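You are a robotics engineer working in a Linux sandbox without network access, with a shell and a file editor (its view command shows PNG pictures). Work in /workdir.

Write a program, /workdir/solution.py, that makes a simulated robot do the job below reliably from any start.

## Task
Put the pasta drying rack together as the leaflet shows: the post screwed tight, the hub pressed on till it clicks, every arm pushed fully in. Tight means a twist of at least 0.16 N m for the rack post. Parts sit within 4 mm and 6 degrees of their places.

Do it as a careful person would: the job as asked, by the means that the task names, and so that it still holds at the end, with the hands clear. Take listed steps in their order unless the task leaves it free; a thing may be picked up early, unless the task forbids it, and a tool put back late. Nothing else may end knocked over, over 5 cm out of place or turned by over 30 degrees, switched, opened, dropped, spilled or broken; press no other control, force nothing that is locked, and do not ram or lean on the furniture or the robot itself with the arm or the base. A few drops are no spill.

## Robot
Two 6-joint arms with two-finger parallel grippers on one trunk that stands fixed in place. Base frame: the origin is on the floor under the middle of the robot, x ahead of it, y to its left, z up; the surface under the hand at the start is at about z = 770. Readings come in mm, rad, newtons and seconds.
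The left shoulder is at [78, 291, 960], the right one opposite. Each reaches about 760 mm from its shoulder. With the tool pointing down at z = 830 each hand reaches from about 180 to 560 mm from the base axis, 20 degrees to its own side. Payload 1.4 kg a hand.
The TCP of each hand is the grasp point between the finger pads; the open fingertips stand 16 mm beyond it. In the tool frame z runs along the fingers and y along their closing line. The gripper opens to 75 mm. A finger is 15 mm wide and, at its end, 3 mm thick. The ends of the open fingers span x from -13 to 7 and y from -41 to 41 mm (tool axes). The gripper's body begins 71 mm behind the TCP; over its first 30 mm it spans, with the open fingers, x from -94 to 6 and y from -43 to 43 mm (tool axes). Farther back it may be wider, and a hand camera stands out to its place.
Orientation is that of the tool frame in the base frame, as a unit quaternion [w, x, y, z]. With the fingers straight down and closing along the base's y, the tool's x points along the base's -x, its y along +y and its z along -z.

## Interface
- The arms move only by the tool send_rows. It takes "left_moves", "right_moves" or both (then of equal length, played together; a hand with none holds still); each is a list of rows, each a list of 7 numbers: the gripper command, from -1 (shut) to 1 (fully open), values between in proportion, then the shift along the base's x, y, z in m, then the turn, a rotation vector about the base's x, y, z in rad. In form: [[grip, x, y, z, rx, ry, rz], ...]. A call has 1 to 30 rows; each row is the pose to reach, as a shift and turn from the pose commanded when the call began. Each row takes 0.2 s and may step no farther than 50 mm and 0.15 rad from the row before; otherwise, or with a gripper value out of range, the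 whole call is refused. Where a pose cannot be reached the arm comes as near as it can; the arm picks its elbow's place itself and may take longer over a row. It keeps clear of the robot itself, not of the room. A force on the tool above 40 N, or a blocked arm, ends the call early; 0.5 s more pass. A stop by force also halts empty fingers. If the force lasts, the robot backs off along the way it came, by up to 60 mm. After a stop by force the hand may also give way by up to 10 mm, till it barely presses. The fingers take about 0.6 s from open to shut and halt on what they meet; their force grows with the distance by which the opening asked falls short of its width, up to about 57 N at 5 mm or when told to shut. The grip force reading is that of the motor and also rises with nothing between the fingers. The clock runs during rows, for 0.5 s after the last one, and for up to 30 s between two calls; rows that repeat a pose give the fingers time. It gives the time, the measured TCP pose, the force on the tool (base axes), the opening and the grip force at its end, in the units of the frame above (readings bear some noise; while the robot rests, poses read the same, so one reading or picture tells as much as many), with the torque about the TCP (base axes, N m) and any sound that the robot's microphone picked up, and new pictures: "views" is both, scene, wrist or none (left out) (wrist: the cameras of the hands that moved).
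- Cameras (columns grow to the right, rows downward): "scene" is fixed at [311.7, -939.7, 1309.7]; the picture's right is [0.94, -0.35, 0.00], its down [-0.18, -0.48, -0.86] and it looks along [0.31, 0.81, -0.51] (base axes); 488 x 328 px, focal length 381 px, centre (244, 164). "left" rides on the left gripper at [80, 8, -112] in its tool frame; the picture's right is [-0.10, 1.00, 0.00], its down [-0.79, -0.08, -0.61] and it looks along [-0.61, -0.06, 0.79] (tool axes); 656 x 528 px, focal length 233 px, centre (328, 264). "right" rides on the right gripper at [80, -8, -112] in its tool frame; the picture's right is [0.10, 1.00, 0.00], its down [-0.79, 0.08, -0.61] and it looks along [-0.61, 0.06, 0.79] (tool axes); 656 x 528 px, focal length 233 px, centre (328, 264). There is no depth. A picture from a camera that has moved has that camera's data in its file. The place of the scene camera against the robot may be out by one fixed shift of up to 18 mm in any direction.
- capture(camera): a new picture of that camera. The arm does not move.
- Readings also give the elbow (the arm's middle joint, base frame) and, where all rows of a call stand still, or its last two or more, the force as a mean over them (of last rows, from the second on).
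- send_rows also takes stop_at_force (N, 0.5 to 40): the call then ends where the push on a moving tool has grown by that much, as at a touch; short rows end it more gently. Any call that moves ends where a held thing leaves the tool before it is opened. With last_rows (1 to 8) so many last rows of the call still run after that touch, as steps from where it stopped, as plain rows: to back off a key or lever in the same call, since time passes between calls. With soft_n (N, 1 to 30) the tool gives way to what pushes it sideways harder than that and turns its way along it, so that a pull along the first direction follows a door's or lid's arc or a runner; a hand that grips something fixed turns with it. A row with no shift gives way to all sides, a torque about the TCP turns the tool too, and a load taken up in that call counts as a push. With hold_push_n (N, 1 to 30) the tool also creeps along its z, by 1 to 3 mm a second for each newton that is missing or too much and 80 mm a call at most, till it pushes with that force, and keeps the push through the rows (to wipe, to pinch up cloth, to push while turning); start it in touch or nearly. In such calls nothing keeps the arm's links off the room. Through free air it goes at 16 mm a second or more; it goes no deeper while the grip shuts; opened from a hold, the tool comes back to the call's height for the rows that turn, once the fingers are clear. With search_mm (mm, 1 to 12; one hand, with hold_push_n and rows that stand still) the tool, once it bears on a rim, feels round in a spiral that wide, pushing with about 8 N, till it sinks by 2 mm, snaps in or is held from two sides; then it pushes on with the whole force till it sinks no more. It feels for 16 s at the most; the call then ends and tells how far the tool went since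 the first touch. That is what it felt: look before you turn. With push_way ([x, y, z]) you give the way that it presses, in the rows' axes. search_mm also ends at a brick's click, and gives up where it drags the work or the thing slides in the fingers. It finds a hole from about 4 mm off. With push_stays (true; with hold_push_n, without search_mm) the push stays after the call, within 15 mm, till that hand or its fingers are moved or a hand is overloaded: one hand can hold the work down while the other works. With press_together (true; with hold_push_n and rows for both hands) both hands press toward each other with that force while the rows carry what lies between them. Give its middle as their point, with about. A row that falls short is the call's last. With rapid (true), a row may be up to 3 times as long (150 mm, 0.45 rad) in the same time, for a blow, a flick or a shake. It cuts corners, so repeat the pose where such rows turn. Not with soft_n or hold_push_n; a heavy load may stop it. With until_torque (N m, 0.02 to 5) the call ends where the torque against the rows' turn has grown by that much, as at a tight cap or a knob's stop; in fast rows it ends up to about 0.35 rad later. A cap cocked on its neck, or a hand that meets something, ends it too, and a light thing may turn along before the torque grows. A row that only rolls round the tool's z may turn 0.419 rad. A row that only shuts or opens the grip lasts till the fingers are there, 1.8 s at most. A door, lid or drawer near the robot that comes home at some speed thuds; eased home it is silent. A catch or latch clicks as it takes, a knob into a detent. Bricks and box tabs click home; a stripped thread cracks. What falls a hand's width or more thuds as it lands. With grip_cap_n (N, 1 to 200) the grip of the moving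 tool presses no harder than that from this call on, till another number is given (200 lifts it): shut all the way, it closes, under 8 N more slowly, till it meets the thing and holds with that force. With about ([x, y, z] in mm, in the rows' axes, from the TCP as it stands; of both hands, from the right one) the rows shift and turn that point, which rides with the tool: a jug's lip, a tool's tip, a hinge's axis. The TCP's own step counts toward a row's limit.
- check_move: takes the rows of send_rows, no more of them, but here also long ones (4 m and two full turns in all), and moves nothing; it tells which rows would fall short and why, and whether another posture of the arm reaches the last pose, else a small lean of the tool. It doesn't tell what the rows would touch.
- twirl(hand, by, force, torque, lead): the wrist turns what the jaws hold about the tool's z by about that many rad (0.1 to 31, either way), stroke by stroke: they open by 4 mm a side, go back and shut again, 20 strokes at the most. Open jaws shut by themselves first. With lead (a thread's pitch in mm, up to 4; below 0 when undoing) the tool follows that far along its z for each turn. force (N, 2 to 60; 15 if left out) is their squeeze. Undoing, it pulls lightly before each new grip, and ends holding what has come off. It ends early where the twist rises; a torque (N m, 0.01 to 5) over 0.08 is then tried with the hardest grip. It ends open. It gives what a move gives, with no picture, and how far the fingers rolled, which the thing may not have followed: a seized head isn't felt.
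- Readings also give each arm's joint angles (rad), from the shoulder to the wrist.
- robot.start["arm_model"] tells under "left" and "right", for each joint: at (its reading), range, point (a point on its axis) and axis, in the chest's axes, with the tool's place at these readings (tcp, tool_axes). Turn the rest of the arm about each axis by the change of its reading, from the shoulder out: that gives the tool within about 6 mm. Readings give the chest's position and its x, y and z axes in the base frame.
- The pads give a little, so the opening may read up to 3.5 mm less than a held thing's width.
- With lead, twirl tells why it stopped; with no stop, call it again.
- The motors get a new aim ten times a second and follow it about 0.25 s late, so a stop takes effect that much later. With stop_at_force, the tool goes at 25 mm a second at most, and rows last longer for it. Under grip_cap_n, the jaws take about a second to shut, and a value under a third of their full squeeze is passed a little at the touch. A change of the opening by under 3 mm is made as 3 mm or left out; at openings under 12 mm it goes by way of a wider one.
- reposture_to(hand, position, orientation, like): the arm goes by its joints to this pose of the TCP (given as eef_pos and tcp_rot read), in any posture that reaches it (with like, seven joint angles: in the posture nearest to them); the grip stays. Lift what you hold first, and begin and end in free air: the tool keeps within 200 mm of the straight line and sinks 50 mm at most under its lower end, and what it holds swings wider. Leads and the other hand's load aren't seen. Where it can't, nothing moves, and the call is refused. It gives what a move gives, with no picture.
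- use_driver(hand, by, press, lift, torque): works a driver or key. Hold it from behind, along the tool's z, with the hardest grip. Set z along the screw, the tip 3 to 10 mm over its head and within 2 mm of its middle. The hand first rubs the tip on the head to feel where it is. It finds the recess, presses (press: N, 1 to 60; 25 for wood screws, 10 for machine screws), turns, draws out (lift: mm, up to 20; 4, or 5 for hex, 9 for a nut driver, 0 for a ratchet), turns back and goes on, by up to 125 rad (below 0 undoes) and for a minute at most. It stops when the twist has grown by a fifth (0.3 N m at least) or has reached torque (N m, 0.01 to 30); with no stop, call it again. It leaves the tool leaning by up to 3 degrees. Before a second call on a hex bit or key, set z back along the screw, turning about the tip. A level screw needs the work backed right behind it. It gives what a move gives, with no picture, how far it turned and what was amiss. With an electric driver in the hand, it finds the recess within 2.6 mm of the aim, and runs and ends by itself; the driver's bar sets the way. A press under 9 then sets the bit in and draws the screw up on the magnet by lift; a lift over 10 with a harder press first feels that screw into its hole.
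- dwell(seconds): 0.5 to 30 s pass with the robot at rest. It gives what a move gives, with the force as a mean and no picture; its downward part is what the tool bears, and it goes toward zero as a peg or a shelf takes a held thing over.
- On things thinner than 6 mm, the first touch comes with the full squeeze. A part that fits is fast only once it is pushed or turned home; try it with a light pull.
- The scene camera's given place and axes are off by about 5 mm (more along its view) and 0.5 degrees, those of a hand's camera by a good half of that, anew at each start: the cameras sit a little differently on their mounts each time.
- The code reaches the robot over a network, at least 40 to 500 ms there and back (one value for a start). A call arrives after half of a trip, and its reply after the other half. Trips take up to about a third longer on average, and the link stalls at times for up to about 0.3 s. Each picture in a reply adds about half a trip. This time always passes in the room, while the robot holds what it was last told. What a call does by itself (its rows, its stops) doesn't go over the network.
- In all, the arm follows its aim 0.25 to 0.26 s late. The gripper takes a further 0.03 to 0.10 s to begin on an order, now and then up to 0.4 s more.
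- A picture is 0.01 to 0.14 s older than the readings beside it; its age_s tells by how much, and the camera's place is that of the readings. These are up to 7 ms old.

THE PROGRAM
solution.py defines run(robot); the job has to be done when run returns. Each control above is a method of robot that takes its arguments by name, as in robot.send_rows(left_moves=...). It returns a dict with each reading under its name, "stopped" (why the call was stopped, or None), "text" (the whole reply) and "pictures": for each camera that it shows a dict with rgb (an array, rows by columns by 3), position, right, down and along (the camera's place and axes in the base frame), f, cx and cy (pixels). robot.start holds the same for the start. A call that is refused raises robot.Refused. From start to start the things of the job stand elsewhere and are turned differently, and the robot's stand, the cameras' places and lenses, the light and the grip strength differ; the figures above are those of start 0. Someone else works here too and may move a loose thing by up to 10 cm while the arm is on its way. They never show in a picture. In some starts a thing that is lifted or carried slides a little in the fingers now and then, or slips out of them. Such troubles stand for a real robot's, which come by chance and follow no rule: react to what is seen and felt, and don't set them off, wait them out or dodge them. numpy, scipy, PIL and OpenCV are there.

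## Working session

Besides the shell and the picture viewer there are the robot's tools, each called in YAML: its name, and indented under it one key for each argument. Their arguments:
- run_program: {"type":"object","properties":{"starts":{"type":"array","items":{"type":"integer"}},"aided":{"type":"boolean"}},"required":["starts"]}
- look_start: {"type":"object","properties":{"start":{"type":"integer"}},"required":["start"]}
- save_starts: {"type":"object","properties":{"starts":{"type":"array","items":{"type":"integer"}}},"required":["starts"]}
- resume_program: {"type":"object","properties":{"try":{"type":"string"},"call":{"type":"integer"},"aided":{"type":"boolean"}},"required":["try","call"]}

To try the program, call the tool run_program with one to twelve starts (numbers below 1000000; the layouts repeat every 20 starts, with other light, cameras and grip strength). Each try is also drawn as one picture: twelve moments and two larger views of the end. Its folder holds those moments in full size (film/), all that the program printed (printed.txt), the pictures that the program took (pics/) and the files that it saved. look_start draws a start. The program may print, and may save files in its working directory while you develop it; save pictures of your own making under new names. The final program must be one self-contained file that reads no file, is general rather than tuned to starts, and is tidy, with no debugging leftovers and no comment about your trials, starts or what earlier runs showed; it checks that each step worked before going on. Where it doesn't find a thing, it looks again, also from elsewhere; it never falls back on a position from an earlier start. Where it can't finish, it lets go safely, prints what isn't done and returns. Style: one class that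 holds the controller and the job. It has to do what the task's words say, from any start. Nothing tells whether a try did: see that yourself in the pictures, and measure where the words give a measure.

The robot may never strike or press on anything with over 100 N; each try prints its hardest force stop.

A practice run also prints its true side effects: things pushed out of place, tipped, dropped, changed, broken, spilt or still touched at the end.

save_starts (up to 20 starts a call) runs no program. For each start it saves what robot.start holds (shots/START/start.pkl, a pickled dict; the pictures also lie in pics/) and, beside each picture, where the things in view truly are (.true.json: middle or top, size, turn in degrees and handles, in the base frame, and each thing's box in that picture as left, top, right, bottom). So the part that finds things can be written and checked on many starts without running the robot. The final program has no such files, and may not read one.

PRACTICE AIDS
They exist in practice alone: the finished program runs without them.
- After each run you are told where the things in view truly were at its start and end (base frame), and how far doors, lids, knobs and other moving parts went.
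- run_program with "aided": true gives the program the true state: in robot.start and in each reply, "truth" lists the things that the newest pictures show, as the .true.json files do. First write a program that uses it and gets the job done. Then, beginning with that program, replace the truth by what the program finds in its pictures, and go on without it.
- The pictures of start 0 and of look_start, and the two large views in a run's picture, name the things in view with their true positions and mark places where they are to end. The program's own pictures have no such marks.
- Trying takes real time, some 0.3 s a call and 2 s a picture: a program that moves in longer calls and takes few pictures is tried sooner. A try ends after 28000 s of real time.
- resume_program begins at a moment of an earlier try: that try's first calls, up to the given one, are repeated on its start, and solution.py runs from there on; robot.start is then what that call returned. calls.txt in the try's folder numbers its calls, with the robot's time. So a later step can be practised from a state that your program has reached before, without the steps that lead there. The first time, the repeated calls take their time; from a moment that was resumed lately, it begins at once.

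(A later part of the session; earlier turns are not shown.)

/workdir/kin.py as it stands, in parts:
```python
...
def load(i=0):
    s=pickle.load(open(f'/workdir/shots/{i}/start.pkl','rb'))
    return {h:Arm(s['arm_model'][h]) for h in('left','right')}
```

```bash
cd /workdir; cat src/a_geo.py src/b_shapes.py
```

```text
"""Puts the pasta drying rack together: the post, the hub, then the arms as two crosses.

Lengths are in mm and angles in rad. A pose is a 4 x 4 matrix, a step is a shift followed by a rotation vector.
"""
from types import SimpleNamespace as Record

import cv2
import numpy as np
from scipy.optimize import least_squares
from scipy.spatial import ConvexHull
from scipy.spatial.transform import Rotation

X, Y, Z = np.eye(3)
ZERO = np.zeros(3)
DEG = np.pi / 180


# ---------------------------------------------------------------- geometry

def length(vector):
    return float(np.linalg.norm(vector))


def unit(vectors):
    return vectors / np.linalg.norm(vectors, axis=-1, keepdims=True)


def turn(vector):
    return cv2.Rodrigues(np.asarray(vector, float))[0]


def turn_of(matrix):
    return Rotation.from_matrix(matrix).as_rotvec()


def frame(place=ZERO, axes=np.eye(3)):
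    pose = np.eye(4)
    pose[:3, :3], pose[:3, 3] = axes, place
    return pose


def inverse(pose):
    return frame(-pose[:3, :3].T @ pose[:3, 3], pose[:3, :3].T)


def carry(pose, points):
    return np.asarray(points, float) @ pose[:3, :3].T + pose[:3, 3]


def shifted(pose, shift):
    return frame(pose[:3, 3] + shift, pose[:3, :3])


def nudged(pose, step):
    """The pose shifted by step[:3] and turned by step[3:] about its own origin, in the outer axes."""
    return frame(pose[:3, 3] + step[:3], turn(step[3:]) @ pose[:3, :3])


def step_between(start, end):
    return np.r_[end[:3, 3] - start[:3, 3], turn_of(end[:3, :3] @ start[:3, :3].T)]


def doubt(x=0.0, y=0.0, z=0.0, about_x=0.0, about_y=0.0, about_z=0.0):
    """How far a pose may be out along and about its own axes, given in mm and degrees."""
    return np.array([x, y, z, about_x * DEG, about_y * DEG, about_z * DEG])


def heading(angle):
    return np.array([np.cos(angle), np.sin(angle), 0.0])


def bearing(vector):
    return np.arctan2(vector[1], vector[0])


def level_distance(a, b):
    return length(a[:2] - b[:2])


def wrap(angle, period=2 * np.pi):
    return (angle + period / 2) % period - period / 2


def rod_frame(place, yaw):
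    """A frame with its z level along the yaw and its x downward."""
    return frame(place, np.column_stack([-Z, np.cross(Z, heading(yaw)), heading(yaw)]))


def tool_frame(place, yaw, pitch):
    """The tool heading along the yaw and pitched below the level, with its camera underneath."""
    return frame(place, turn(Z * yaw) @ turn(Y * (pitch + np.pi / 2)))


def yaw_of(tool):
    return bearing(np.cross(tool[:3, 1], Z))


def pose_from(position, quaternion):
    return frame(position, Rotation.from_quat(np.roll(quaternion, -1)).as_matrix())


def axes_from(*axes):
    return Rotation.from_matrix(np.column_stack(axes)).as_matrix()


# ---------------------------------------------------------------- shapes

def ring(radius, height, count=16, phase=0.0):
    angle = phase + 2 * np.pi * np.arange(count) / count
    return np.column_stack([radius * np.cos(angle), radius * np.sin(angle), np.full(count, float(height))])


def box(x, y, z):
    return np.array([[a, b, c] for a in x for b in y for c in z], float)


def solid(points):
    """The points' convex hull: its faces as rows (normal, offset), and a ball around it."""
    middle = points.mean(axis=0)
    return Record(faces=np.unique(ConvexHull(points).equations.round(6), axis=0), middle=middle,
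                  radius=np.linalg.norm(points - middle, axis=1).max() + 2)


def line_edge(start, end, spacing=3.0):
    """Rows (point, step to the next point) along a straight edge."""
    count = max(2, int(length(end - start) / spacing))
    share = (np.arange(count)[:, None] + 0.5) / count
    return np.hstack([start + share * (end - start), np.tile((end - start) / count, (count, 1))])


def round_edge(radius, height, pose=np.eye(4), spacing=3.0):
    count = max(16, int(2 * np.pi * radius / spacing))
    points = ring(radius, height, count)
    return np.hstack([carry(pose, points), np.cross(Z * 2 * np.pi / count, points) @ pose[:3, :3].T])


def turned_shape(*pieces):
    """A shape turned about its z axis. Each convex piece is a list of (radius, z) from its bottom up."""
    rims = []
    for piece in pieces:
        slopes = np.vstack([[1, 0], np.diff(piece, axis=0), [-1, 0]])
        rims += [Record(radius=radius, z=z, slopes=slopes[k:k + 2], edge=round_edge(radius, z, spacing=min(3.0, radius / 3)))
                 for k, (radius, z) in enumerate(piece)]
    return Record(rims=rims, edges=[], solids=[solid(np.vstack([ring(r, z, 32) for r, z in piece])) for piece in pieces])


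def hub_shape(knob, flat, bottom, top, hole):
    shape = turned_shape(knob)
    low, high = (ring(flat / np.cos(np.pi / 8), z, 8, np.pi / 8) for z in (bottom, top))
    shape.solids.append(solid(np.vstack([low, high])))
    for k in range(8):
        shape.edges += [line_edge(low[k - 1], low[k]), line_edge(high[k - 1], high[k]), line_edge(low[k], high[k]),
                        round_edge(hole, flat, rod_frame(Z * (bottom + top) / 2, k * np.pi / 4), 2.0)]
    return shape


def finger_outline(*lines):
    return Record(rims=[], solids=[], edges=[line_edge(np.multiply(a, [1, side, 1]), np.multiply(b, [1, side, 1]), 1.5)
                                             for line in lines for a, b in zip(line, line[1:]) for side in (-1, 1)])


def gripper_pieces(gap):
    """Corner points of the convex pieces of a hand, in the tool frame."""
    tip = [[7, 0, 16], [-9, 0, 14], [7, 2, 16], [-9, 2, 14]]
    knee = [[8, 0, -16], [-28, 0, -16], [8, 6, -16], [-28, 4, -16]]
    root = [[10, 0, -55], [-56, 0, -55], [10, 20, -55], [-56, 10, -55], [8, 0, -72], [8, 23, -72], [-94, 0, -72], [-94, 23, -72]]
    fingers = [(np.array(points, float) + Y * gap / 2) * [1, side, 1] for points in (tip + knee, knee + root) for side in (-1, 1)]
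    barrel = np.vstack([ring(33, z, 12) for z in (-90, -200)]) - X * 44
    return fingers + [box((-94, 8), (-45, 45), (-60, -100)), barrel]


def gripper_shape(gap):
    return Record(solids=[solid(points) for points in gripper_pieces(gap)])


def edges_seen_from(shape, eye):
    """The shape's fixed edges, and its outline as seen from the eye."""
    edges = list(shape.edges)
    away = np.hypot(eye[0], eye[1])
    for rim in shape.rims:
        outward = rim.edge[:, :2] @ eye[:2] / rim.radius - rim.radius
        below, above = (outward * dz - (eye[2] - rim.z) * dr > 0 for dr, dz in rim.slopes)
        edges.append(rim.edge[below != above])
        widening, rise = rim.slopes[1]
        if widening == 0 and away > rim.radius * 1.05:
            for side in (-1, 1):
                start = rim.radius * heading(bearing(eye) + side * np.arccos(rim.radius / away)) + Z * rim.z
                edges.append(line_edge(start, start + Z * rise, min(3.0, rise / 12)))
    return np.vstack(edges)


def hand_pieces(gap):
    """The gripper's pieces with its camera, the camera's strut and the wrist."""
    return gripper_pieces(gap) + [box((62, 98), (-26, 26), (-135, -105)), box((-44, 80), (-12, 12), (-132, -116)),
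                                  box((-80, 10), (-45, 45), (-280, -190))]


def beads(radius, points):
    return np.column_stack([points, np.full(len(points), float(radius))])


def rod_beads(radius, top):
    return beads(radius, np.linspace(radius, top - radius, 15)[:, None] * Z)


# The parts. Each has its z along its axis and its origin at the end that goes onto or into another part.
ARM_LENGTH, ARM_RADIUS, ARM_DEPTH = 155.0, 6.0, 20.7
POST_RADIUS, POST_SHOULDER, POST_TOP = 14.0, 199.8, 214.0
FOOT_RADIUS, FOOT_HEIGHT, STUD_TOP = 85.0, 19.0, 34.0
HUB_FLAT, HOLE_HEIGHT, KNOB_RADIUS, KNOB_GRIP = 40.0, 13.65, 13.2, 47.0

# For each: its shape, balls that fill it, its middle, its width in the fingers and its weight in N. From above it
# shows, at about that height over the board, as a patch of its stuff with half sizes between inner and outer.
KINDS = {
    "arm": Record(shape=turned_shape([(4.3, 0), (ARM_RADIUS, 1.8), (ARM_RADIUS, 153.2), (4.3, ARM_LENGTH)]),
                  beads=rod_beads(ARM_RADIUS, ARM_LENGTH), middle=Z * ARM_LENGTH / 2, width=11.0, weight=0.1,
                  stuff="wood", inner=(69, 3), outer=(90, 15), height=11.0),
    "post": Record(shape=turned_shape([(13, 0), (POST_RADIUS, 1), (POST_RADIUS, 198.5), (12.8, POST_SHOULDER)],
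                                      [(8, 198), (8, 213), (7, POST_TOP)]),
                   beads=rod_beads(POST_RADIUS, POST_TOP), middle=Z * 104, width=27.0, weight=0.9,
                   stuff="wood", inner=(90, 9), outer=(126, 30), height=19.0),
    "hub": Record(shape=hub_shape([(KNOB_RADIUS, 24), (KNOB_RADIUS, 50), (11, 53.7)], 40.1, 0.6, 26.7, 6.6),
                  beads=beads(14, np.vstack([ring(29, 13.5, 8), Z * 40])), middle=Z * 20, width=26.4, weight=1.1,
                  stuff="wood", inner=(27, 27), outer=(60, 60), height=16.0),
    "foot": Record(shape=turned_shape([(84, 1), (FOOT_RADIUS, 2.2), (FOOT_RADIUS, 15.4), (81.7, FOOT_HEIGHT)],
                                      [(3.3, 17), (3.3, 33), (2.3, STUD_TOP)]),
                   beads=beads(10, np.vstack([ring(75, 9, 32), ring(40, 9), Z * 24])), middle=Z * 10,
                   stuff="marble", inner=(54, 54), outer=(102, 102), height=12.0),
}
OPEN_FINGERS = finger_outline([[6.8, 38.9, 14.5], [8.1, 43.5, -16.0], [9.9, 57.6, -54.4]],
                              [[5.0, 37.5, 14.4], [-7.9, 37.4, 13.0], [-40.0, 37.7, -33.8]])
```

```bash
cd /workdir; cat src/c_vis.py src/d_arm.py
```

```text
# ---------------------------------------------------------------- pictures

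def make_view(picture):
    rgb = picture["rgb"].astype(np.float32)
    return Record(tones=cv2.GaussianBlur(rgb, (0, 0), 0.6) / 128, size=np.array(rgb.shape[1::-1]), f=picture["f"],
                  centre=np.array([picture["cx"], picture["cy"]]) - 0.5,
                  pose=frame(picture["position"], axes_from(picture["right"], picture["down"], picture["along"])))


def project(points, f, centre):
    """Pixels of points given in a camera's frame."""
    return centre + f * points[..., :2] / np.maximum(points[..., 2:], 1.0)


def in_picture(view, points):
    pixels = project(points, view.f, view.centre)
    return (points[..., 2] > 15) & np.all((pixels > 3) & (pixels < view.size - 4), axis=-1)


def sample(image, pixels):
    return cv2.remap(image, pixels.astype(np.float32), None, cv2.INTER_CUBIC, borderMode=cv2.BORDER_REPLICATE)


def hidden(points, shape, pose, grown):
    """Which points the shape hides, all in the camera's frame; it is grown by so many mm for each point."""
    back = inverse(pose)
    eye, rays = back[:3, 3], points @ back[:3, :3].T
    found = np.zeros(len(points), bool)
    for piece in shape.solids:
        share = np.clip(rays @ (piece.middle - eye) / np.sum(rays ** 2, axis=1), 0, 1)
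        near = np.flatnonzero(np.linalg.norm(eye + share[:, None] * rays - piece.middle, axis=1) < piece.radius)
        rate = rays[near] @ piece.faces[:, :3].T
        cut = (grown[near, None] - piece.faces[:, :3] @ eye - piece.faces[:, 3]) / np.where(np.abs(rate) < 1e-9, 1e-9, rate)
        found[near] |= np.where(rate < 0, cut, 0).max(axis=1, initial=0) < np.where(rate >= 0, cut, 1).min(axis=1, initial=1)
    return found


def find_edges(view, pixels, normals, width):
    """The offset along each normal to the clearest edge nearby, and how strong that edge is."""
    offsets = np.arange(-width - 1.5, width + 1.6, 0.5)
    along = normals[:, ::-1] * [1, -1]
    spots = pixels[:, None] + offsets[:, None] * normals[:, None]
    profile = sum(sample(view.tones, spots + k * along[:, None]) for k in (-1.2, 0, 1.2)) / 3
    slope = profile[:, 2:] - profile[:, :-2]
    grey = slope.mean(axis=2)
    strength = np.sqrt(grey ** 2 + 9 * np.sum((slope - grey[..., None]) ** 2, axis=2))
    before, middle, after = strength[:, :-2], strength[:, 1:-1], strength[:, 2:]
    offsets = offsets[2:-2]
    score = np.where((middle >= before) & (middle > after), middle * np.exp(-(offsets / width) ** 2), 0.0)
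    best, rows = score.argmax(axis=1), np.arange(len(pixels))
    before, middle, after = before[rows, best], middle[rows, best], after[rows, best]
    fine = 0.25 * (after - before) / np.maximum(2 * middle - before - after, 1e-6)
    return offsets[best] + np.clip(fine, -0.5, 0.5), np.where(score[rows, best] > 0, middle, 0.0)


def mark_edges(view, shapes, poses, count, width):
    """Pairs the visible edge points of the first count shapes with the nearest edges in the picture."""
    edges = [edges_seen_from(shape, inverse(pose)[:3, 3]) for shape, pose in zip(shapes[:count], poses)]
    body = np.repeat(np.arange(count), [len(part) for part in edges])
    edges = np.vstack(edges)
    points, steps = np.einsum("nij,nkj->kni", poses[body, :3, :3], edges.reshape(-1, 2, 3))
    points = points + poses[body, :3, 3]
    pixels = project(points, view.f, view.centre)
    along = project(points + steps, view.f, view.centre) - pixels
    spacing = np.linalg.norm(along, axis=1)
    keep = np.flatnonzero(in_picture(view, points) & (spacing > 0.3))
    for index, (shape, pose) in enumerate(zip(shapes, poses)):
        keep = keep[~hidden(points[keep], shape, pose, np.where(body[keep] == index, -0.25, 1.0))]
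    normals = along[keep, ::-1] * [-1, 1] / spacing[keep, None]
    offset, strength = find_edges(view, pixels[keep], normals, width) if len(keep) else (np.zeros(0), np.zeros(0))
    return (body[keep], edges[keep, :3], pixels[keep] + offset[:, None] * normals, normals,
            np.clip((strength - 0.02) / 0.08, 0, 1), np.minimum(spacing[keep] / 3, 1))


def fit(views, shapes, count, place, spread, widths, start=None):
    """Fits a scene to the edges in its pictures, searching ever narrower bands of the given widths in pixels.

    place(x) gives the poses of all shapes in each camera's frame, and x is expected to be zero within the spread.
    The first count shapes are measured; the others only hide them. For each measured shape the result tells how
    many of its edge points were in view (shown) and how many of them lie on an edge of the picture (matched).
    """
    x = np.zeros(len(spread)) if start is None else start
    for width in widths:
        marks = [mark_edges(view, own, poses, count, width) for view, own, poses in zip(views, shapes, place(x))]
        shot = np.repeat(np.arange(len(views)), [len(mark[0]) for mark in marks])
        body, points, found, normals, clear, worth = (np.concatenate(column) for column in zip(*marks))
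        f, centre = np.array([[view.f] for view in views])[shot], np.array([view.centre for view in views])[shot]

        def misses(guess):
            poses = place(guess)[shot, body]
            seen = np.einsum("nij,nj->ni", poses[:, :3, :3], points) + poses[:, :3, 3]
            return np.sum((project(seen, f, centre) - found) * normals, axis=1)

        miss = misses(x)
        slopes = np.column_stack([(misses(x + 1e-3 * step) - miss) / 1e-3 for step in np.diag(spread)])
        move = np.zeros(len(x))
        for scale in np.geomspace(width, max(0.4, width / 5), 6):
            weight = worth * clear / (1 + ((miss + slopes @ move) / scale) ** 2) ** 2 / (2.5 * scale) ** 2
            move = -np.linalg.solve(slopes.T @ (slopes * weight[:, None]) + np.eye(len(x)), slopes.T @ (weight * miss) + x / spread)
        x = x + move * spread
    agree = (np.abs(miss + slopes @ move) < 1.0) & (clear > 0.3)
    tally = np.zeros((2, len(views), count))
    np.add.at(tally[0], (shot, body), worth)
    np.add.at(tally[1], (shot, body), worth * agree)
    return Record(x=x, shown=tally[0], matched=tally[1])


# The work area seen from above, as a grid of cells.
CELL = 3.0
PLAN = np.stack(np.meshgrid(np.arange(240, 820, CELL), np.arange(-700, 700, CELL), [0.0], indexing="ij"), axis=-1)[:, :, 0]


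def plan_of(view, camera, tool, gripper, height):
    """Which cells the picture shows steeply enough, and how far each looks like the board, like wood and like marble."""
    back = inverse(camera)
    points = carry(back, PLAN + Z * height)
    known = in_picture(view, points) & (np.linalg.norm(points, axis=2) < 1.9 * (camera[2, 3] - height))
    known[known] = ~hidden(points[known], gripper, back @ tool, np.full(known.sum(), 2.0))
    r, g, b = cv2.split(np.log(np.maximum(sample(view.tones, project(points, view.f, view.centre)), 0) + 0.1))
    red, yellow = r - g, r - b
    not_blue = known & (yellow > -0.2)
    if not_blue.sum() < 500:
        return None
    board = not_blue & (red < np.percentile(red[not_blue], 8) + 0.06)
    red, yellow, blue = (layer - np.median(layer[board]) for layer in (red, yellow, b))
    marble = np.clip(red / 0.04 - 0.6, 0, 1) * np.clip((0.17 - yellow) / 0.06, 0, 1) * np.clip(blue / 0.1, 0, 1)
    return {"known": known, "board": board, "wood": np.clip(yellow / 0.12 - 0.5, 0, 1), "marble": marble}


def find_patches(plan, kind):
    """Places and yaws at which a patch of the kind's stuff and size stands out, the clearest first."""
    known = plan["known"]
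    rows, columns = np.nonzero(known)
    layers = np.dstack([plan[kind.stuff] * known, known]).astype(np.float32)
    middle = np.array([columns.max() + columns.min(), rows.max() + rows.min()]) / 2
    size = int(np.hypot(np.ptp(rows), np.ptp(columns))) + 1
    (long, wide), (end, side) = (np.round(np.array(sizes) / CELL).astype(int) for sizes in (kind.inner, kind.outer))
    best, yaws = np.zeros(known.shape, np.float32), np.zeros(known.shape)
    for yaw in np.arange(0, 180, 3) * DEG if long > wide else np.arange(0, 90, 30) * DEG:
        axes = np.array([[np.cos(yaw), -np.sin(yaw)], [np.sin(yaw), np.cos(yaw)]])
        warp = np.column_stack([axes, size / 2 - axes @ middle])
        turned = cv2.warpAffine(layers, warp, (size, size))

        def mean(across, along, unseen):
            total, weight = cv2.split(cv2.blur(turned, (2 * across + 1, 2 * along + 1)))
            return total + (1 - weight) * unseen

        sides, ends = mean(1, long, 0.5), mean(wide, 1, 0.5)
        around = np.maximum(np.roll(sides, side, 1), np.roll(sides, -side, 1)) + (np.roll(ends, end, 0) + np.roll(ends, -end, 0)) / 2
        score = cv2.GaussianBlur(mean(wide, long, 0.3) - 0.6 * around, (0, 0), 0.2 * (side - wide), sigmaY=0.3 * (end - long))
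        score = cv2.warpAffine(score, warp, known.shape[::-1], flags=cv2.INTER_LINEAR | cv2.WARP_INVERSE_MAP)
        yaws[score > best] = yaw
        best = np.maximum(best, score)
    peaks = (best > 0.4) & (best == cv2.dilate(best, np.ones((4 * wide + 11,) * 2, np.uint8)))
    return sorted(zip(best[peaks], PLAN[peaks], yaws[peaks]), key=lambda peak: -peak[0])


# ---------------------------------------------------------------- the arms' joints

JOINTS = [0, 1, 3, 4, 5, 6]
STIFFNESS = np.array([80.0, 80.0, 80.0, 11.0, 11.0, 11.0])        # N m per rad
DEAD_BAND = np.array([0.45, 1.4, 0.9, 1.0, 0.85, 0.75]) * DEG     # how far a sliding joint trails its aim
MOST_FOLDED = 0.36                                                # the elbow's limit, short of the arm meeting itself


def make_chain(model, chest):
    chain = Record(at=np.array(model["at"])[JOINTS], points=carry(chest, model["point"])[JOINTS],
                   axes=unit(np.array(model["axis"])[JOINTS]) @ chest[:3, :3].T,
                   tool=chest @ frame(model["tcp"], axes_from(*model["tool_axes"])))
    chain.low, chain.high = (np.array(model["range"])[JOINTS] + [0.03, -0.03]).T
    chain.low[2] = MOST_FOLDED
    return chain


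def links(chain, joints):
    """The tool's pose, and a point and the axis of each joint."""
    moved, points, axes = np.eye(4), [], []
    for point, axis, angle in zip(chain.points, chain.axes, joints - chain.at):
        points.append(moved[:3, :3] @ point + moved[:3, 3])
        axes.append(moved[:3, :3] @ axis)
        swing = turn(axis * angle)
        moved = moved @ frame(point - swing @ point, swing)
    return moved @ chain.tool, np.array(points), np.array(axes)


def forward(chain, joints):
    return links(chain, joints)[0]


def jacobian(chain, joints, point=ZERO):
    """How a point of the tool shifts and the tool turns with each joint."""
    tool, points, axes = links(chain, joints)
    return np.vstack([np.cross(axes, carry(tool, point) - points).T, axes.T])


def solve(chain, pose, seed, low, high):
    """The joints within the limits that come nearest to the pose, and by how many mm they miss it."""
    joints, weight = np.clip(seed, low, high), np.array([1, 1, 1, 200, 200, 200.0])
    for _ in range(40):
        miss = step_between(forward(chain, joints), pose) * weight
        slopes = jacobian(chain, joints) * weight[:, None]
        pull = slopes.T @ miss
        slopes[:, ((joints <= low) & (pull < 0)) | ((joints >= high) & (pull > 0))] = 0
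        step = np.linalg.solve(slopes.T @ slopes + 50 * np.eye(6), slopes.T @ miss)
        joints = np.clip(joints + step * min(1.0, 0.3 / max(np.abs(step).max(), 1e-9)), low, high)
        if np.abs(step).max() < 3e-4:
            break
    return joints, length(miss)


def poses_between(start, end, pace):
    step = step_between(start, end)
    count = int(max(length(step[:3]), 270 * length(step[3:])) / pace) + 1
    return [nudged(start, step * share) for share in np.arange(1, count + 1) / count]
```

```bash
cd /workdir; cat ctl.py
```

```text
from parts import *

JOINTS = [0, 1, 3, 4, 5, 6]
STIFFNESS = np.array([80.0, 80.0, 80.0, 11.0, 11.0, 11.0])
DEAD_BAND = np.array([0.45, 1.4, 0.9, 1.0, 0.85, 0.75]) * DEG
GIVE = np.array([0.6, 0.22, 0.25, 0.2, 0.45, 0.25])


def pose_from(position, quaternion):
    return frame(position, Rotation.from_quat(np.roll(quaternion, -1)).as_matrix())


def make_chain(model, chest):
    chain = Record(at=np.array(model["at"])[JOINTS], points=carry(chest, model["point"])[JOINTS],
                   axes=unit(np.array(model["axis"])[JOINTS]) @ chest[:3, :3].T,
                   tool=chest @ frame(model["tcp"], Rotation.from_matrix(np.transpose(model["tool_axes"])).as_matrix()))
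    chain.low, chain.high = (np.array(model["range"])[JOINTS] + [0.03, -0.03]).T
    chain.low[2] = 0.36
    return chain


def links(chain, joints):
    """The tool's pose, and a point and the axis of each joint."""
    moved, points, axes = np.eye(4), [], []
    for point, axis, angle in zip(chain.points, chain.axes, joints - chain.at):
        points.append(carry(moved, point))
        axes.append(moved[:3, :3] @ axis)
        swing = turn(axis * angle)
        moved = moved @ frame(point - swing @ point, swing)
    return moved @ chain.tool, np.array(points), np.array(axes)


def forward(chain, joints):
    return links(chain, joints)[0]


def jacobian(chain, joints, point=None):
    tool, points, axes = links(chain, joints)
    return np.vstack([np.cross(axes, (tool[:3, 3] if point is None else point) - points).T, axes.T])


def solve(chain, pose, seed):
    """The joints nearest to reaching the pose, and by how many mm they miss it."""
    joints, weight = np.clip(seed, chain.low, chain.high), np.array([1, 1, 1, 200, 200, 200.0])
    for _ in range(50):
        miss = step_between(forward(chain, joints), pose) * weight
        slopes = jacobian(chain, joints) * weight[:, None]
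        pull = slopes.T @ miss
        slopes[:, ((joints <= chain.low) & (pull < 0)) | ((joints >= chain.high) & (pull > 0))] = 0
        step = np.linalg.solve(slopes.T @ slopes + 50 * np.eye(6), slopes.T @ miss)
        if np.abs(step).max() < 2e-5:
            break
        joints = np.clip(joints + step * min(1.0, 0.3 / np.abs(step).max()), chain.low, chain.high)
    return joints, float(np.linalg.norm(miss))


class Ctl:
    def __init__(self, robot):
        self.robot, self.now = robot, robot.start
        chest = frame(self.now["chest position"], Rotation.from_matrix(np.transpose(self.now["chest axes"])).as_matrix())
        self.hands = {}
        for name in ("left", "right"):
            hand = Record(name=name, chain=make_chain(robot.start["arm_model"][name], chest), offset=np.zeros(6), slack=np.zeros(6),
                          load=0.0, load_at=np.zeros(3), grip=1.0, aim=None)
            hand.mount = inverse(pose_from(self.now[name + "_eef_pos"], self.now[name + "_tcp_rot"])) @ make_view(self.now["pictures"][name]).pose
            self.hands[name] = hand
        self.left, self.right = self.hands["left"], self.hands["right"]
        self.things, self.sounds = [], ""

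    # ------------------------------------------------------------ readings

    def call(self, control, **arguments):
        self.now = getattr(self.robot, control)(**arguments)
        return self.now

    def joints(self, hand):
        """The joint readings, sharpened by the finer reading of the tool's pose."""
        coarse = np.array(self.now[hand.name + "_joint angles"])[JOINTS]
        miss = step_between(forward(hand.chain, coarse), pose_from(self.now[hand.name + "_eef_pos"], self.now[hand.name + "_tcp_rot"]))
        weight = np.array([8, 8, 8, 1000, 1000, 1000.0])
        slopes = jacobian(hand.chain, coarse) * weight[:, None]
        return coarse + np.linalg.solve(slopes.T @ slopes + 1500 ** 2 * np.eye(6), slopes.T @ (miss * weight))

    def true_joints(self, hand):
        return self.joints(hand) + hand.offset + hand.slack

    def tool(self, hand):
        return forward(hand.chain, self.true_joints(hand))

    def gap(self, hand):
        return self.now[hand.name + "_finger_gap"]

    def strain(self, hand):
        """How far each joint stands from its aim."""
        return hand.aim - self.joints(hand)

    def pose(self, thing):
        if thing.parent is None:
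            return thing.local
        return (self.tool(thing.parent) if hasattr(thing.parent, "chain") else self.pose(thing.parent)) @ thing.local

    def attach(self, thing, parent):
        pose = self.pose(thing)
        thing.parent, thing.local = parent, np.eye(4)
        thing.local = inverse(self.pose(thing)) @ pose

    # ------------------------------------------------------------ moves

    def take_command(self, hand):
        """Gives the arm an aim that is known exactly: the pose in which it stands."""
        hand.aim = np.clip(self.joints(hand), hand.chain.low, hand.chain.high)
        pose = forward(hand.chain, hand.aim)
        self.call("reposture_to", hand=hand.name, position=pose[:3, 3].tolist(),
                  orientation=np.roll(Rotation.from_matrix(pose[:3, :3]).as_quat(), 1).tolist(), like=np.insert(hand.aim, 2, 0).tolist())

    def play(self, *tracks, **options):
        """Plays (hand, joint aims) tracks together, adding rows wherever a step is too long."""
        count = max(len(aims) for _, aims in tracks)
        tracks = [(hand, np.clip([hand.aim, *aims, *[aims[-1]] * (count - len(aims))], hand.chain.low, hand.chain.high)) for hand, aims in tracks]
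        times = []
        for k in range(count):
            steps = [step_between(forward(hand.chain, aims[k]), forward(hand.chain, aims[k + 1])) for hand, aims in tracks]
            pieces = int(max(max(np.linalg.norm(s[:3]) / 44, np.linalg.norm(s[3:]) / 0.135) for s in steps)) + 1
            times += list(k + np.arange(1, pieces + 1) / pieces)
        for first in range(0, len(times), 30):
            moves = {}
            for hand, aims in tracks:
                start = forward(hand.chain, hand.aim)
                rows = np.array([np.interp(times[first:first + 30], np.arange(count + 1), column) for column in aims.T]).T
                moves[hand.name + "_moves"] = [[hand.grip, *(step_between(start, forward(hand.chain, row)) * [.001, .001, .001, 1, 1, 1]).tolist()] for row in rows]
                hand.aim = rows[-1]
            self.call("send_rows", **moves, **options)

    def line(self, hand, *poses, pace=35.0):
        """Joint readings along straight lines from where the tool is through the poses."""
        joints, path = self.true_joints(hand), []
        start = forward(hand.chain, joints)
        for pose in poses:
            step = step_between(start, pose)
            count = int(max(np.linalg.norm(step[:3]), 270 * np.linalg.norm(step[3:])) / pace) + 1
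            for share in np.arange(1, count + 1) / count:
                joints, miss = solve(hand.chain, nudged(start, step * share), joints)
                path.append(joints - hand.offset - hand.slack)
            start = pose
            if miss > 3:
                raise RuntimeError(f'UNREACHABLE {hand.name} {miss} {joints} {pose[:3, 3]}')
        return path

    def give(self, hand, joints, force=np.zeros(3), torque=np.zeros(3), point=np.zeros(3)):
        """How far the joints give when the hand exerts a force (N) at a point of the tool, and a torque (N m)."""
        joints = joints + hand.offset
        slopes = jacobian(hand.chain, joints, carry(forward(hand.chain, joints), point))
        return slopes.T @ np.r_[force / 1000, torque] / STIFFNESS

    def neutral(self, hand, joints):
        """The aim at which the joints would rest there without friction."""
        return joints + self.give(hand, joints, Z * hand.load, point=hand.load_at)

    def against_friction(self, hand, path, **wrench):
        """Aims that lead each moving joint by its dead band, and let it rest at the end."""
        reached, lead, aims = self.joints(hand), np.zeros(6), []
        for joints in path:
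            moving = np.abs(joints - reached) > 0.15 * DEG
            lead = np.where(moving, np.sign(joints - reached), lead)
            reached = np.where(moving, joints, reached)
            aims.append(self.neutral(hand, joints) + lead * DEAD_BAND + self.give(hand, joints, **wrench))
        return aims + [aims[-1]] * 2 + [self.neutral(hand, path[-1])]

    def move(self, hand, *poses, pace=35.0, **wrench):
        path = self.line(hand, *poses, pace=pace)
        if len(path) > 1:
            path.insert(-1, (path[-1] + path[-2]) / 2)
        self.play((hand, self.against_friction(hand, path, **wrench)))
        if self.verbose: print('      mv', (path[-1] - self.joints(hand)) / DEG, step_between(self.tool(hand), poses[-1])[:3])

    def land(self, hand, goal, way, fix, beyond=0.0, rows=4, run_up=15.0):
        """Runs up to the goal pose and beyond it along the way, with every joint sliding, so that friction acts alike each time."""
        back, there, past = (solve(hand.chain, nudged(goal, np.r_[way * d, 0, 0, 0]), self.true_joints(hand))[0] - hand.offset - hand.slack
                             for d in (-run_up, 0, beyond))
        side = np.where(np.abs(there - back) > 0.3 * DEG, np.sign(there - back), 1.0)
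        back = there - side * np.maximum(np.abs(there - back), [0.8 * DEG] * 3 + [1.6 * DEG] * 3)
        start = self.joints(hand)
        aims = [self.neutral(hand, start + (back - start) * share) + np.sign(back - start) * DEAD_BAND + fix for share in (0.5, 1, 1, 1)]
        path = [back + (there - back) * k / rows for k in range(rows + 1)] + [(there + past) / 2, past, past]
        self.play((hand, aims + [self.neutral(hand, joints) + side * DEAD_BAND + fix for joints in path]))
        return past - self.joints(hand)

    def servo(self, hand, point, goal, within=0.5, weight=np.eye(3), tries=6):
        """Brings a point that rides with the tool to the goal by leaning on all joints at once, each within its friction."""
        eager, last = 1.0, None
        for _ in range(tries + 1):
            place = carry(self.tool(hand), point)
            miss = weight @ (goal - place)
            if self.verbose: print('      servo', goal - place, self.strain(hand) / DEG, eager)
            if np.linalg.norm(miss) < within or _ == tries:
                return np.linalg.norm(miss) < within
            if last is not None:
                left = miss @ last / (last @ last)
                eager = min(3.0, eager * 1.7) if left > 0.6 else 1.0
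            last = miss
            slopes = weight @ jacobian(hand.chain, self.true_joints(hand), place)[:3] * GIVE * DEAD_BAND
            lean = eager * slopes.T @ np.linalg.solve(slopes @ slopes.T + 0.02 * np.eye(len(miss)), miss)
            rest = self.neutral(hand, self.joints(hand))
            self.play((hand, [rest + np.clip(hand.aim - rest + DEAD_BAND * lean / max(1.0, np.abs(lean).max()), -2.6 * DEG, 2.6 * DEG)]))

    def set_grip(self, hand, opening, **options):
        hand.grip = opening / 37.5 - 1
        self.play((hand, [hand.aim]), **options)

    # ------------------------------------------------------------ seeing

    def shoot(self, *hands):
        self.play(*[(hand, [hand.aim]) for hand in hands], views="wrist")
        views = [make_view(self.now["pictures"][hand.name]) for hand in hands]
        for hand, view in zip(hands, views):
            view.hand = hand
            view.joints = {other.name: self.joints(other) for other in self.hands.values()}
            view.grippers = {other.name: gripper_shape(self.gap(other)) for other in self.hands.values()}
        return views

    def calibrate_mount(self, hand, views):
        def scene(x):
            return [(view, [(FINGERS, inverse(nudged(hand.mount, x)))], 1) for view in views]
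        result = fit(scene, [2.5, 2.5, 2.5, 0.004, 0.004, 0.004], (14, 10, 7, 5, 3, 2))
        hand.mount = nudged(hand.mount, result.x)
        return result

    def look(self, views, loose=(), widths=(8, 5, 3, 2, 2), play=0.6 * DEG, draw=None):
        """Fits the hands and the loose (thing, spread) pairs to pictures taken in one and the same state."""
        hands = list(self.hands.values())
        things = self.things

        def place(x):
            poses = {id(hand): forward(hand.chain, views[0].joints[hand.name] + hand.offset + x[6 * k:6 * k + 6]) for k, hand in enumerate(hands)}
            locals_ = {id(thing): nudged(thing.local, x[12 + 6 * k:18 + 6 * k]) for k, (thing, _) in enumerate(loose)}

            def pose(thing):
                if id(thing) not in poses:
                    poses[id(thing)] = (np.eye(4) if thing.parent is None else pose(thing.parent)) @ locals_.get(id(thing), thing.local)
                return poses[id(thing)]
            return pose

        def scene(x):
            pose, shots = place(x), []
            for view in views:
                back = inverse(pose(view.hand) @ view.hand.mount)
                shots.append((view, [(thing.shape, back @ pose(thing)) for thing in things]
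                              + [(view.grippers[hand.name], back @ pose(hand)) for hand in hands], len(things)))
            return shots

        spread = np.concatenate([np.full(12, play)] + [np.maximum(spread, 1e-6) for _, spread in loose])
        start = np.concatenate([hand.slack for hand in hands] + [np.zeros(6 * len(loose))])
        result = fit(scene, spread, widths, start, draw)
        for k, hand in enumerate(hands):
            hand.slack = result.x[6 * k:6 * k + 6]
        for k, (thing, _) in enumerate(loose):
            thing.local = nudged(thing.local, result.x[12 + 6 * k:18 + 6 * k])
        return result
```

```bash
cd /workdir; cat exp.py dbg.py z.py solution.py; cat tmp/det.py; ls tmp runs; nproc
```

```text
"""development subclass: logging, truth start, state snapshots for resume"""
from ctl import *
from dbg import drawer
import pickle,os,glob
np.set_printoptions(precision=2,suppress=True,linewidth=220)
STD=('stops so far','t:','left_','right_','chest','left joints','right joints')
BOARD=Record(pieces=[],solids=[],edges=[line_edge(np.array(a,float),np.array(b,float),8) for a,b in [((410,-540,777.7),(410,260,777.7)),((730,-540,777.7),(730,260,777.7)),((430,-560,777.7),(710,-560,777.7)),((430,280,777.7),(710,280,777.7))]])
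def sp(x,y,z,a,b,c): return np.array([x,y,z,a*DEG,b*DEG,c*DEG])
def T(p,yaw,pitch,roll=0): return tool_frame(np.array(p,float),yaw*DEG,pitch*DEG,roll*DEG)
class Exp(Ctl):
    n=0; verbose=False; strict=True
    def call(self,control,**a):
        o=super().call(control,**a)
        self.n+=1
        extra=[l for l in o['text'].split('\n') if not l.startswith(STD)]
        if control=='capture': extra=[]
        if extra or o['stopped']: print(f'  [{self.n}] t={o["t"]}',control,o['stopped'],extra)
        if control=='send_rows' and ('out of reach' in o['text'] or o['stopped']) and self.strict: raise RuntimeError('desync')
        return o
    def save(self,name):
        print('SNAP',name,'call',self.n,'t',self.now['t'])
        pickle.dump({k:v for k,v in self.__dict__.items() if k not in('robot','now')},open(name+'.snap','wb'))
    @classmethod
    def restore(cls,robot,path):
        s=cls.__new__(cls); s.__dict__.update(pickle.load(open(path,'rb'))); s.robot=robot; s.now=robot.start
        for h in s.hands.values(): h.__dict__.setdefault('load',0.0); h.__dict__.setdefault('load_at',np.zeros(3))
        for t in s.things:
            if t.kind in SHAPES: t.shape=SHAPES[t.kind]
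        return s
    def nominal(s):
        mk=lambda kind,pose,shape=None:Record(kind=kind,shape=shape or SHAPES[kind],local=pose,parent=None)
        s.arms=[mk('arm',rod_frame([520,y,793],X)) for y in (-526,-481,-436,-391,109,154,199,244)]
        s.post=mk('post',rod_frame([445.2,-327,800.8],X)); s.foot=mk('foot',frame([638.1,-140,779.3])); s.hub=mk('hub',frame([510,32,779.3]))
        s.things=[s.foot,s.post,s.hub,*s.arms,mk('board',np.eye(4),BOARD)]
    def see(s,hands,loose=(),tag=None,**k):
        views=s.shoot(*hands)
        s.k=getattr(s,'k',0)+1
        pickle.dump(({a:b for a,b in s.__dict__.items() if a not in('robot',)},views),open(f'look{s.k:03d}.pkl','wb')) if getattr(s,'keep',False) else None
        r=s.look(views,loose,draw=drawer(f'v{s.k:03d}'),**k)
        print(f'  look {s.k}',tag or '',[(h.name[0],h.slack/DEG) for h in hands],'moved',[(t.kind,r.x[12+6*i:18+6*i]/sp(1,1,1,1,1,1)) for i,(t,_) in enumerate(loose)],{f'{a}{s.things[b].kind}':f'{r.good[a,b]}/{r.share[a,b]:.1f}' for a,b in r.good if b<3 or any(s.things[b] is t for t,_ in loose)})
        return r
    def truth(s,*names):
        for t in s.now.get('truth',[]):
            if any(t['name'].endswith(n) for n in names) and not (t['name']=='rack arm' and t['centre'][2]==793): print('     TRUE',t['name'],t['centre'],t['yaw'],t['tilt'],t['foot_top_z'])
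    def st(s,h,tag=''):
        P=s.tool(h); print(f'  [{s.n}]',tag,h.name[0],P[:3,3],'z',P[:3,2],'strain',s.strain(h)/DEG,'F',s.now[h.name+'_wrist_force'],'gap',s.gap(h))
    def quick_survey(s):
        s.nominal()
        for h,poses in ((s.right,[T([500,-350,900],0,75),T([520,-180,900],10,70)]),(s.left,[T([470,150,900],-10,75),T([500,20,900],-30,65)])):
            s.take_command(h); offs=[]
            for i,P in enumerate(poses):
                s.move(h,P)
                if i==0: r=s.calibrate_mount(h,s.shoot(h)); print('mount',r.x[:3],r.share)
                s.see([h],widths=(20,14,10,8,5,3,2,2),play=3*DEG); offs.append(h.slack.copy())
            h.offset=np.mean(offs,0); h.slack=h.slack-h.offset
            s.move(h,T([400,-330,920],0,70) if h is s.right else T([400,150,920],-20,70))
    def lookfrom(s,h,cam,yaw,pitch,roll=0):
        P=T([0,0,0],yaw,pitch,roll); P[:3,3]=np.array(cam)-P[:3,:3]@h.mount[:3,3]; s.move(h,P)
    def scene(s,*n):
        s.play((s.right,[s.right.aim]),views='scene'); s.truth(*n)
    def true_of(s,name):
        return [t for t in s.now.get('truth',[]) if t['name'].endswith(name)]
    def lag(s,h,tag=''):
        d=step_between(forward(h.chain,s.joints(h)),forward(h.chain,h.aim)); s.st(h,f'{tag} lag {np.linalg.norm(d[:3]):.0f} {np.linalg.norm(d[3:]):.2f}')
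from vis import *
import json,pickle
from PIL import Image
np.set_printoptions(precision=2,suppress=True,linewidth=200)
def load_pic(path):
    p=json.load(open(path[:-4]+'.json')); p['rgb']=np.array(Image.open(path).convert('RGB')); return p
def drawer(name,S=2,crop=False):
    def draw(shots,marks,agree):
        for i,(view,bodies,count) in enumerate(shots):
            im=cv2.resize(view.rgb.astype(np.uint8),None,fx=S,fy=S,interpolation=cv2.INTER_CUBIC); al=[]
            for m,a in zip(marks,agree):
                if m[0]!=i: continue
                uv=project(view,carry(bodies[m[1]][1],m[2])); al.append(uv)
                for p,g in zip(uv,a): cv2.circle(im,tuple(((p+0.5)*S*16-8).astype(int).tolist()),12,(0,0,255) if g else (255,0,0),-1,cv2.LINE_AA,4)
            if crop and al:
                al=np.vstack(al); lo=np.maximum(al.min(0)-20,0)*S; hi=(al.max(0)+20)*S; im=im[int(lo[1]):int(hi[1]),int(lo[0]):int(hi[0])]
            Image.fromarray(im).save(f'{name}_{i}.png')
    return draw
#!/usr/bin/env python3
# z.py out.png file[:x0,y0,x1,y1[:scale]] ... : tiles crops in rows of at most 1400 px
import sys
from PIL import Image
ims=[]
for a in sys.argv[2:]:
    p=a.split(':'); im=Image.open(sorted(__import__("glob").glob(p[0]))[-1]).convert('RGB')
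    if len(p)>1 and p[1]: im=im.crop(tuple(map(int,p[1].split(','))))
    if len(p)>2: s=float(p[2]); im=im.resize((int(im.width*s),int(im.height*s)),Image.BICUBIC)
    ims.append(im)
x=y=h=W=0;pos=[]
for im in ims:
    if x+im.width>1400 and x: x=0;y+=h;h=0
    pos.append((x,y));x+=im.width;h=max(h,im.height);W=max(W,x)
o=Image.new('RGB',(W,y+h))
for im,p in zip(ims,pos):o.paste(im,p)
o.save(sys.argv[1])
import sys; sys.path.insert(0,'/workdir')
from exp import *
import time
def run(robot):
    t0=time.time()
    s=Exp(robot); R,L=s.right,s.left; rec=[robot.start]
    for h in (R,L): s.take_command(h)
    for x,y,z,yaw,p in ((455,330,990,-15,70),(440,130,900,-10,50),(470,120,1040,-40,50)):
        tr=[]
        for h,sd in ((L,1),(R,-1)):
            tr.append((h,s.against_friction(h,s.line(h,T([x,sd*y,z],sd*yaw,p)))))
        s.play(*tr); s.play((L,[L.aim]),(R,[R.aim]),views='wrist'); rec.append(s.now)
    pickle.dump(rec,open('survey.pkl','wb')); print('real',t0,time.time(),s.now['t'])
import pickle,sys,glob,time
src=''.join(open(f'/workdir/src/{n}.py').read() for n in ('a_geo','b_shapes','c_vis')); exec(src)
np.set_printoptions(precision=2,suppress=True,linewidth=200)
G=gripper_shape(75)
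for f in sorted(glob.glob('/workdir/runs/025_start*/survey.pkl'))[int(sys.argv[1])::2]:
    rec=pickle.load(open(f,'rb'))
    for i,c in ((1,'left'),(1,'right'),(3,'left'),(3,'right')):
        v=make_view(rec[i]['pictures'][c]); t=time.time(); out=''
        for n,k in KINDS.items():
            pl=plan_of(v,v.pose,pose_from(rec[i][c+'_eef_pos'],rec[i][c+'_tcp_rot']),G,779+k.height)
            out+=f' {n}:'+''.join(f'({s*10:.0f}:{p[0]:.0f},{p[1]:.0f}'+(f',{y/DEG:.0f})' if n in('arm','post') else ')') for s,p,y in find_patches(pl,k)[:7])
        print(f[-14:-11],i,c[0],out,f'{time.time()-t:.1f}')
runs:
002_start0
003_start0
004_start0
005_start0
006_start0
007_start0
008_start0
009_start0
010_start0
011_start0
012_start0
013_start0
014_start0
015_start0
016_start0
017_start0
018_start0
019_start0
020_start0
021_start0
022_start0
023_start0
024_start0
025_start0
025_start1
025_start12
025_start13
025_start3
025_start4
025_start5
025_start6
025_start7
025_start9

tmp:
a.png
a.py
b.png
cls.py
det.py
f0_0.png
f10_0.png
f1_0.png
f2_0.png
f3_0.png
f4_0.png
f5_0.png
f6_0.png
f7_0.png
f8_0.png
f9_0.png
g_0.png
g_1.png
g_10.png
g_2.png
g_3.png
g_4.png
g_5.png
g_6.png
g_7.png
g_8.png
g_9.png
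lag.py
lag2.py
leaf.png
maps.py
mean.png
one.png
p.png
plot.py
reach.py
scenes0.png
scenes1.png
2
```

View /workdir/start0/pics/000_scene.png

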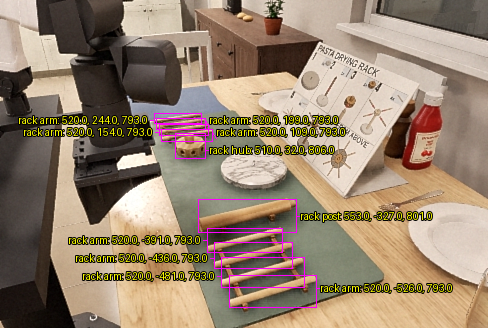

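```bash
cd /workdir; ls runs/012_start0 runs/015_start0 runs/017_start0 runs/019_start0 runs/021_start0 runs/024_start0 | grep -v '^v0' | head -80; cat runs/025_start0/calls.txt | cut -c1-200
```

```text
runs/012_start0:
calls.txt
film
film.png
in.snap
pics
printed.txt
solution.py

runs/015_start0:
calls.txt
film
film.png
pics
printed.txt
s0.snap
s1.snap
s2.snap
s3.snap
s4.snap
s5.snap
s6.snap
s7.snap
s8.snap
s9.snap
solution.py

runs/017_start0:
athub.snap
calls.txt
film
film.png
held.snap
look001.pkl
look002.pkl
look003.pkl
look004.pkl
look005.pkl
look006.pkl
look007.pkl
look008.pkl
pics
printed.txt
solution.py

runs/019_start0:
above.snap
calls.txt
film
film.png
in.snap
look001.pkl
look002.pkl
look003.pkl
look004.pkl
look005.pkl
pics
printed.txt
solution.py

runs/021_start0:
calls.txt
film
film.png
look001.pkl
look002.pkl
look003.pkl
look004.pkl
look005.pkl
look006.pkl
look007.pkl
look008.pkl
pics
printed.txt
ready.snap
solution.py

runs/024_start0:
calls.txt
film
1 0.9 s reposture_to
2 1.9 s reposture_to
3 4.7 s send_rows
4 5.7 s send_rows
5 8.8 s send_rows
6 9.7 s send_rows
7 12.4 s send_rows
8 13.4 s send_rows
```

```bash
cd /workdir; python3 - <<'E'
import pickle
rec=pickle.load(open('runs/025_start0/survey.pkl','rb'))
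print(rec[1].keys()); print(rec[1]['text']); print(rec[1]['truth'])
print(rec[0]['arm_model'])
E
```

```text
dict_keys(['stopped', 'text', 't', 'left_eef_pos', 'left_tcp_rot', 'left_wrist_force', 'left_mean force', 'left_ft_torque', 'left_finger_gap', 'left_grip_force', 'left_joint angles', 'left_elbow', 'right_eef_pos', 'right_tcp_rot', 'right_wrist_force', 'right_mean force', 'right_ft_torque', 'right_finger_gap', 'right_grip_force', 'right_joint angles', 'right_elbow', "left joints allow a turn about the tool's z of", "right joints allow a turn about the tool's z of", 'chest position', 'chest axes', 'truth', 'pictures'])
t: 5.7
left_eef_pos: [454.9, 331.0, 987.0]
left_tcp_rot: [0.164, 0.124, 0.978, -0.023]
left_wrist_force: [2.4, 0.0, 1.0]
left_mean force: [3.0, 0.02, 0.72]
left_ft_torque: [0.02, 0.06, 0.05]
left_finger_gap: 74.9
left_grip_force: 0.1
left_joint angles: [-0.091, 0.347, 0.0, 1.382, 1.098, 1.457, -0.325]
left_elbow: [170.0, 310.0, 1207.9]
right_eef_pos: [453.2, -330.6, 985.8]
right_tcp_rot: [0.168, -0.129, 0.977, 0.024]
right_wrist_force: [-2.9, 0.6, -1.8]
right_mean force: [-2.09, 0.17, -1.91]
right_ft_torque: [0.03, -0.05, -0.01]
right_finger_gap: 74.9
right_grip_force: 0.0
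right_joint angles: [-0.091, 0.335, 0.0, 1.403, 1.084, 1.452, -0.333]
right_elbow: [166.2, -310.0, 1209.1]
left joints allow a turn about the tool's z of: [1.745, -2.443]
right joints allow a turn about the tool's z of: [2.443, -1.745]
chest position: [0.2, 0.0, 959.8]
chest axes: [[1.0, 0.0, 0.0], [0.0, 1.0, 0.0], [0.0, 0.0, 1.0]]
[{'name': 'rack arm', 'centre': [520.0, 109.0, 793.0], 'size': [12.0, 12.0, 155.0], 'yaw': -90.0, 'tilt': 90, 'foot_top_z': [786.0, 800.0]}, {'name': 'rack arm', 'centre': [520.0, -391.0, 793.0], 'size': [12.0, 12.0, 155.0], 'yaw': -90.0, 'tilt': 90, 'foot_top_z': [786.0, 800.0]}, {'name': 'rack arm', 'centre': [520.0, 154.0, 793.0], 'size': [12.0, 12.0, 155.0], 'yaw': -90.0, 'tilt': 90, 'foot_top_z': [786.0, 800.0]}, {'name': 'rack arm', 'centre': [520.0, -436.0, 793.0], 'size': [12.0, 12.0, 155.0], 'yaw': -90.0, 'tilt': 90, 'foot_top_z': [786.0, 800.0]}, {'name': 'rack arm', 'centre': [520.0, 199.0, 793.0], 'size': [12.0, 12.0, 155.0], 'yaw': -90.0, 'tilt': 90, 'foot_top_z': [786.0, 800.0]}, {'name': 'rack arm', 'centre': [520.0, -481.0, 793.0], 'size': [12.0, 12.0, 155.0], 'yaw': -90.0, 'tilt': 90, 'foot_top_z': [786.0, 800.0]}, {'name': 'rack arm', 'centre': [520.0, 244.0, 793.0], 'size': [12.0, 12.0, 155.0], 'yaw': -90.0, 'tilt': 90, 'foot_top_z': [786.0, 800.0]}, {'name': 'rack arm', 'centre': [520.0, -526.0, 793.0], 'size': [12.0, 12.0, 155.0], 'yaw': -90.0, 'tilt': 90, 'foot_top_z': [786.0, 800.0]}, {'name': 'rack post', 'centre': [553.0, -327.0, 801.0], 'size': [28.0, 28.0, 215.0], 'yaw': -90.0, 'tilt': 90, 'foot_top_z': [785.0, 817.0]}, {'name': 'rack hub', 'centre': [510.0, 32.0, 806.0], 'size': [80.0, 80.0, 55.0], 'yaw': -90.0, 'tilt': 0, 'foot_top_z': [779.0, 834.0]}, {'name': 'tea towel', 'centre': [514.0, 450.0, 771.0], 'corners':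 [[318.0, 602.0, 771.0], [316.0, 300.0, 771.0], [719.0, 292.0, 771.0], [721.0, 593.0, 771.0]], 'top_z': 771.0, 'own_corners': [[719.0, 292.0, 771.0], [721.0, 593.0, 771.0], [318.0, 602.0, 771.0], [316.0, 300.0, 771.0]], 'lies_open': 1.0}, {'name': 'green work board', 'centre': [570.0, -140.0, 783.0], 'size': [840.0, 320.0, 26.0], 'yaw': -90.0, 'tilt': 0, 'foot_top_z': [770.0, 796.0]}, {'name': 'pasta rack foot', 'centre': [638.0, -140.0, 796.0], 'size': [170.0, 170.0, 34.0], 'yaw': -90.0, 'tilt': 0, 'foot_top_z': [779.0, 813.0]}]
{'left': {'at': [0.46269, 0.15411, 0.0, 1.46573, 1.51599, 1.55718, 0.45012], 'range': [[-2.58309, 3.01942], [-1.53589, 2.05949], [0.0, 0.0], [0.03491, 3.05433], [-1.53589, 1.53589], [0.03491, 3.10669], [-2.05949, 2.05949]], 'point': [[60.0, 300.0, -40.9], [77.9, 291.1, 0.0], [77.9, 291.1, 0.0], [114.2, 273.0, 260.9], [335.8, 162.4, 308.8], [371.5, 144.6, 235.0], [336.1, 161.7, 199.5]], 'axis': [[0.0, 0.0, -1.0], [0.4463, 0.8949, 0.0], [0.0, 0.0, 0.0], [0.4463, 0.8949, 0.0], [0.4463, 0.8949, 0.0], [0.8948, -0.4463, 0.0056], [0.001, 0.0146, 0.9999]], 'slides': [False, False, False, False, False, False, False], 'tcp': [292.0, 160.4, 68.5], 'tool_axes': [[-0.9999, 0.0125, 0.0008], [0.0125, 0.9998, -0.0146], [-0.001, -0.0146, -0.9999]]}, 'right': {'at': [-0.514, 0.09617, 0.0, 1.6708, 1.38632, 1.58598, -0.50178], 'range': [[-2.58309, 3.01942], [-1.53589, 2.05949], [0.0, 0.0], [0.03491, 3.05433], [-1.53589, 1.53589], [0.03491, 3.10669], [-2.05949, 2.05949]], 'point': [[60.0, -300.0, -40.9], [77.4, -309.8, 0.0], [77.4, -309.8, 0.0], [99.5, -322.3, 262.8], [318.9, -446.2, 273.9], [352.6, -465.2, 199.4], [317.5, -446.0, 164.6]], 'axis': [[0.0, 0.0, 1.0], [0.4917, 0.8708, 0.0], [0.0, 0.0, 0.0], [0.4917, 0.8708, 0.0], [0.4917, 0.8708, 0.0], [-0.8707, 0.4916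, 0.0117], [-0.0177, -0.0075, -0.9998]], 'slides': [False, False, False, False, False, False, False], 'tcp': [271.2, -446.5, 34.4], 'tool_axes': [[-0.9998, 0.0122, 0.0176], [0.0121, 0.9999, -0.0077], [-0.0177, -0.0075, -0.9998]]}}
```

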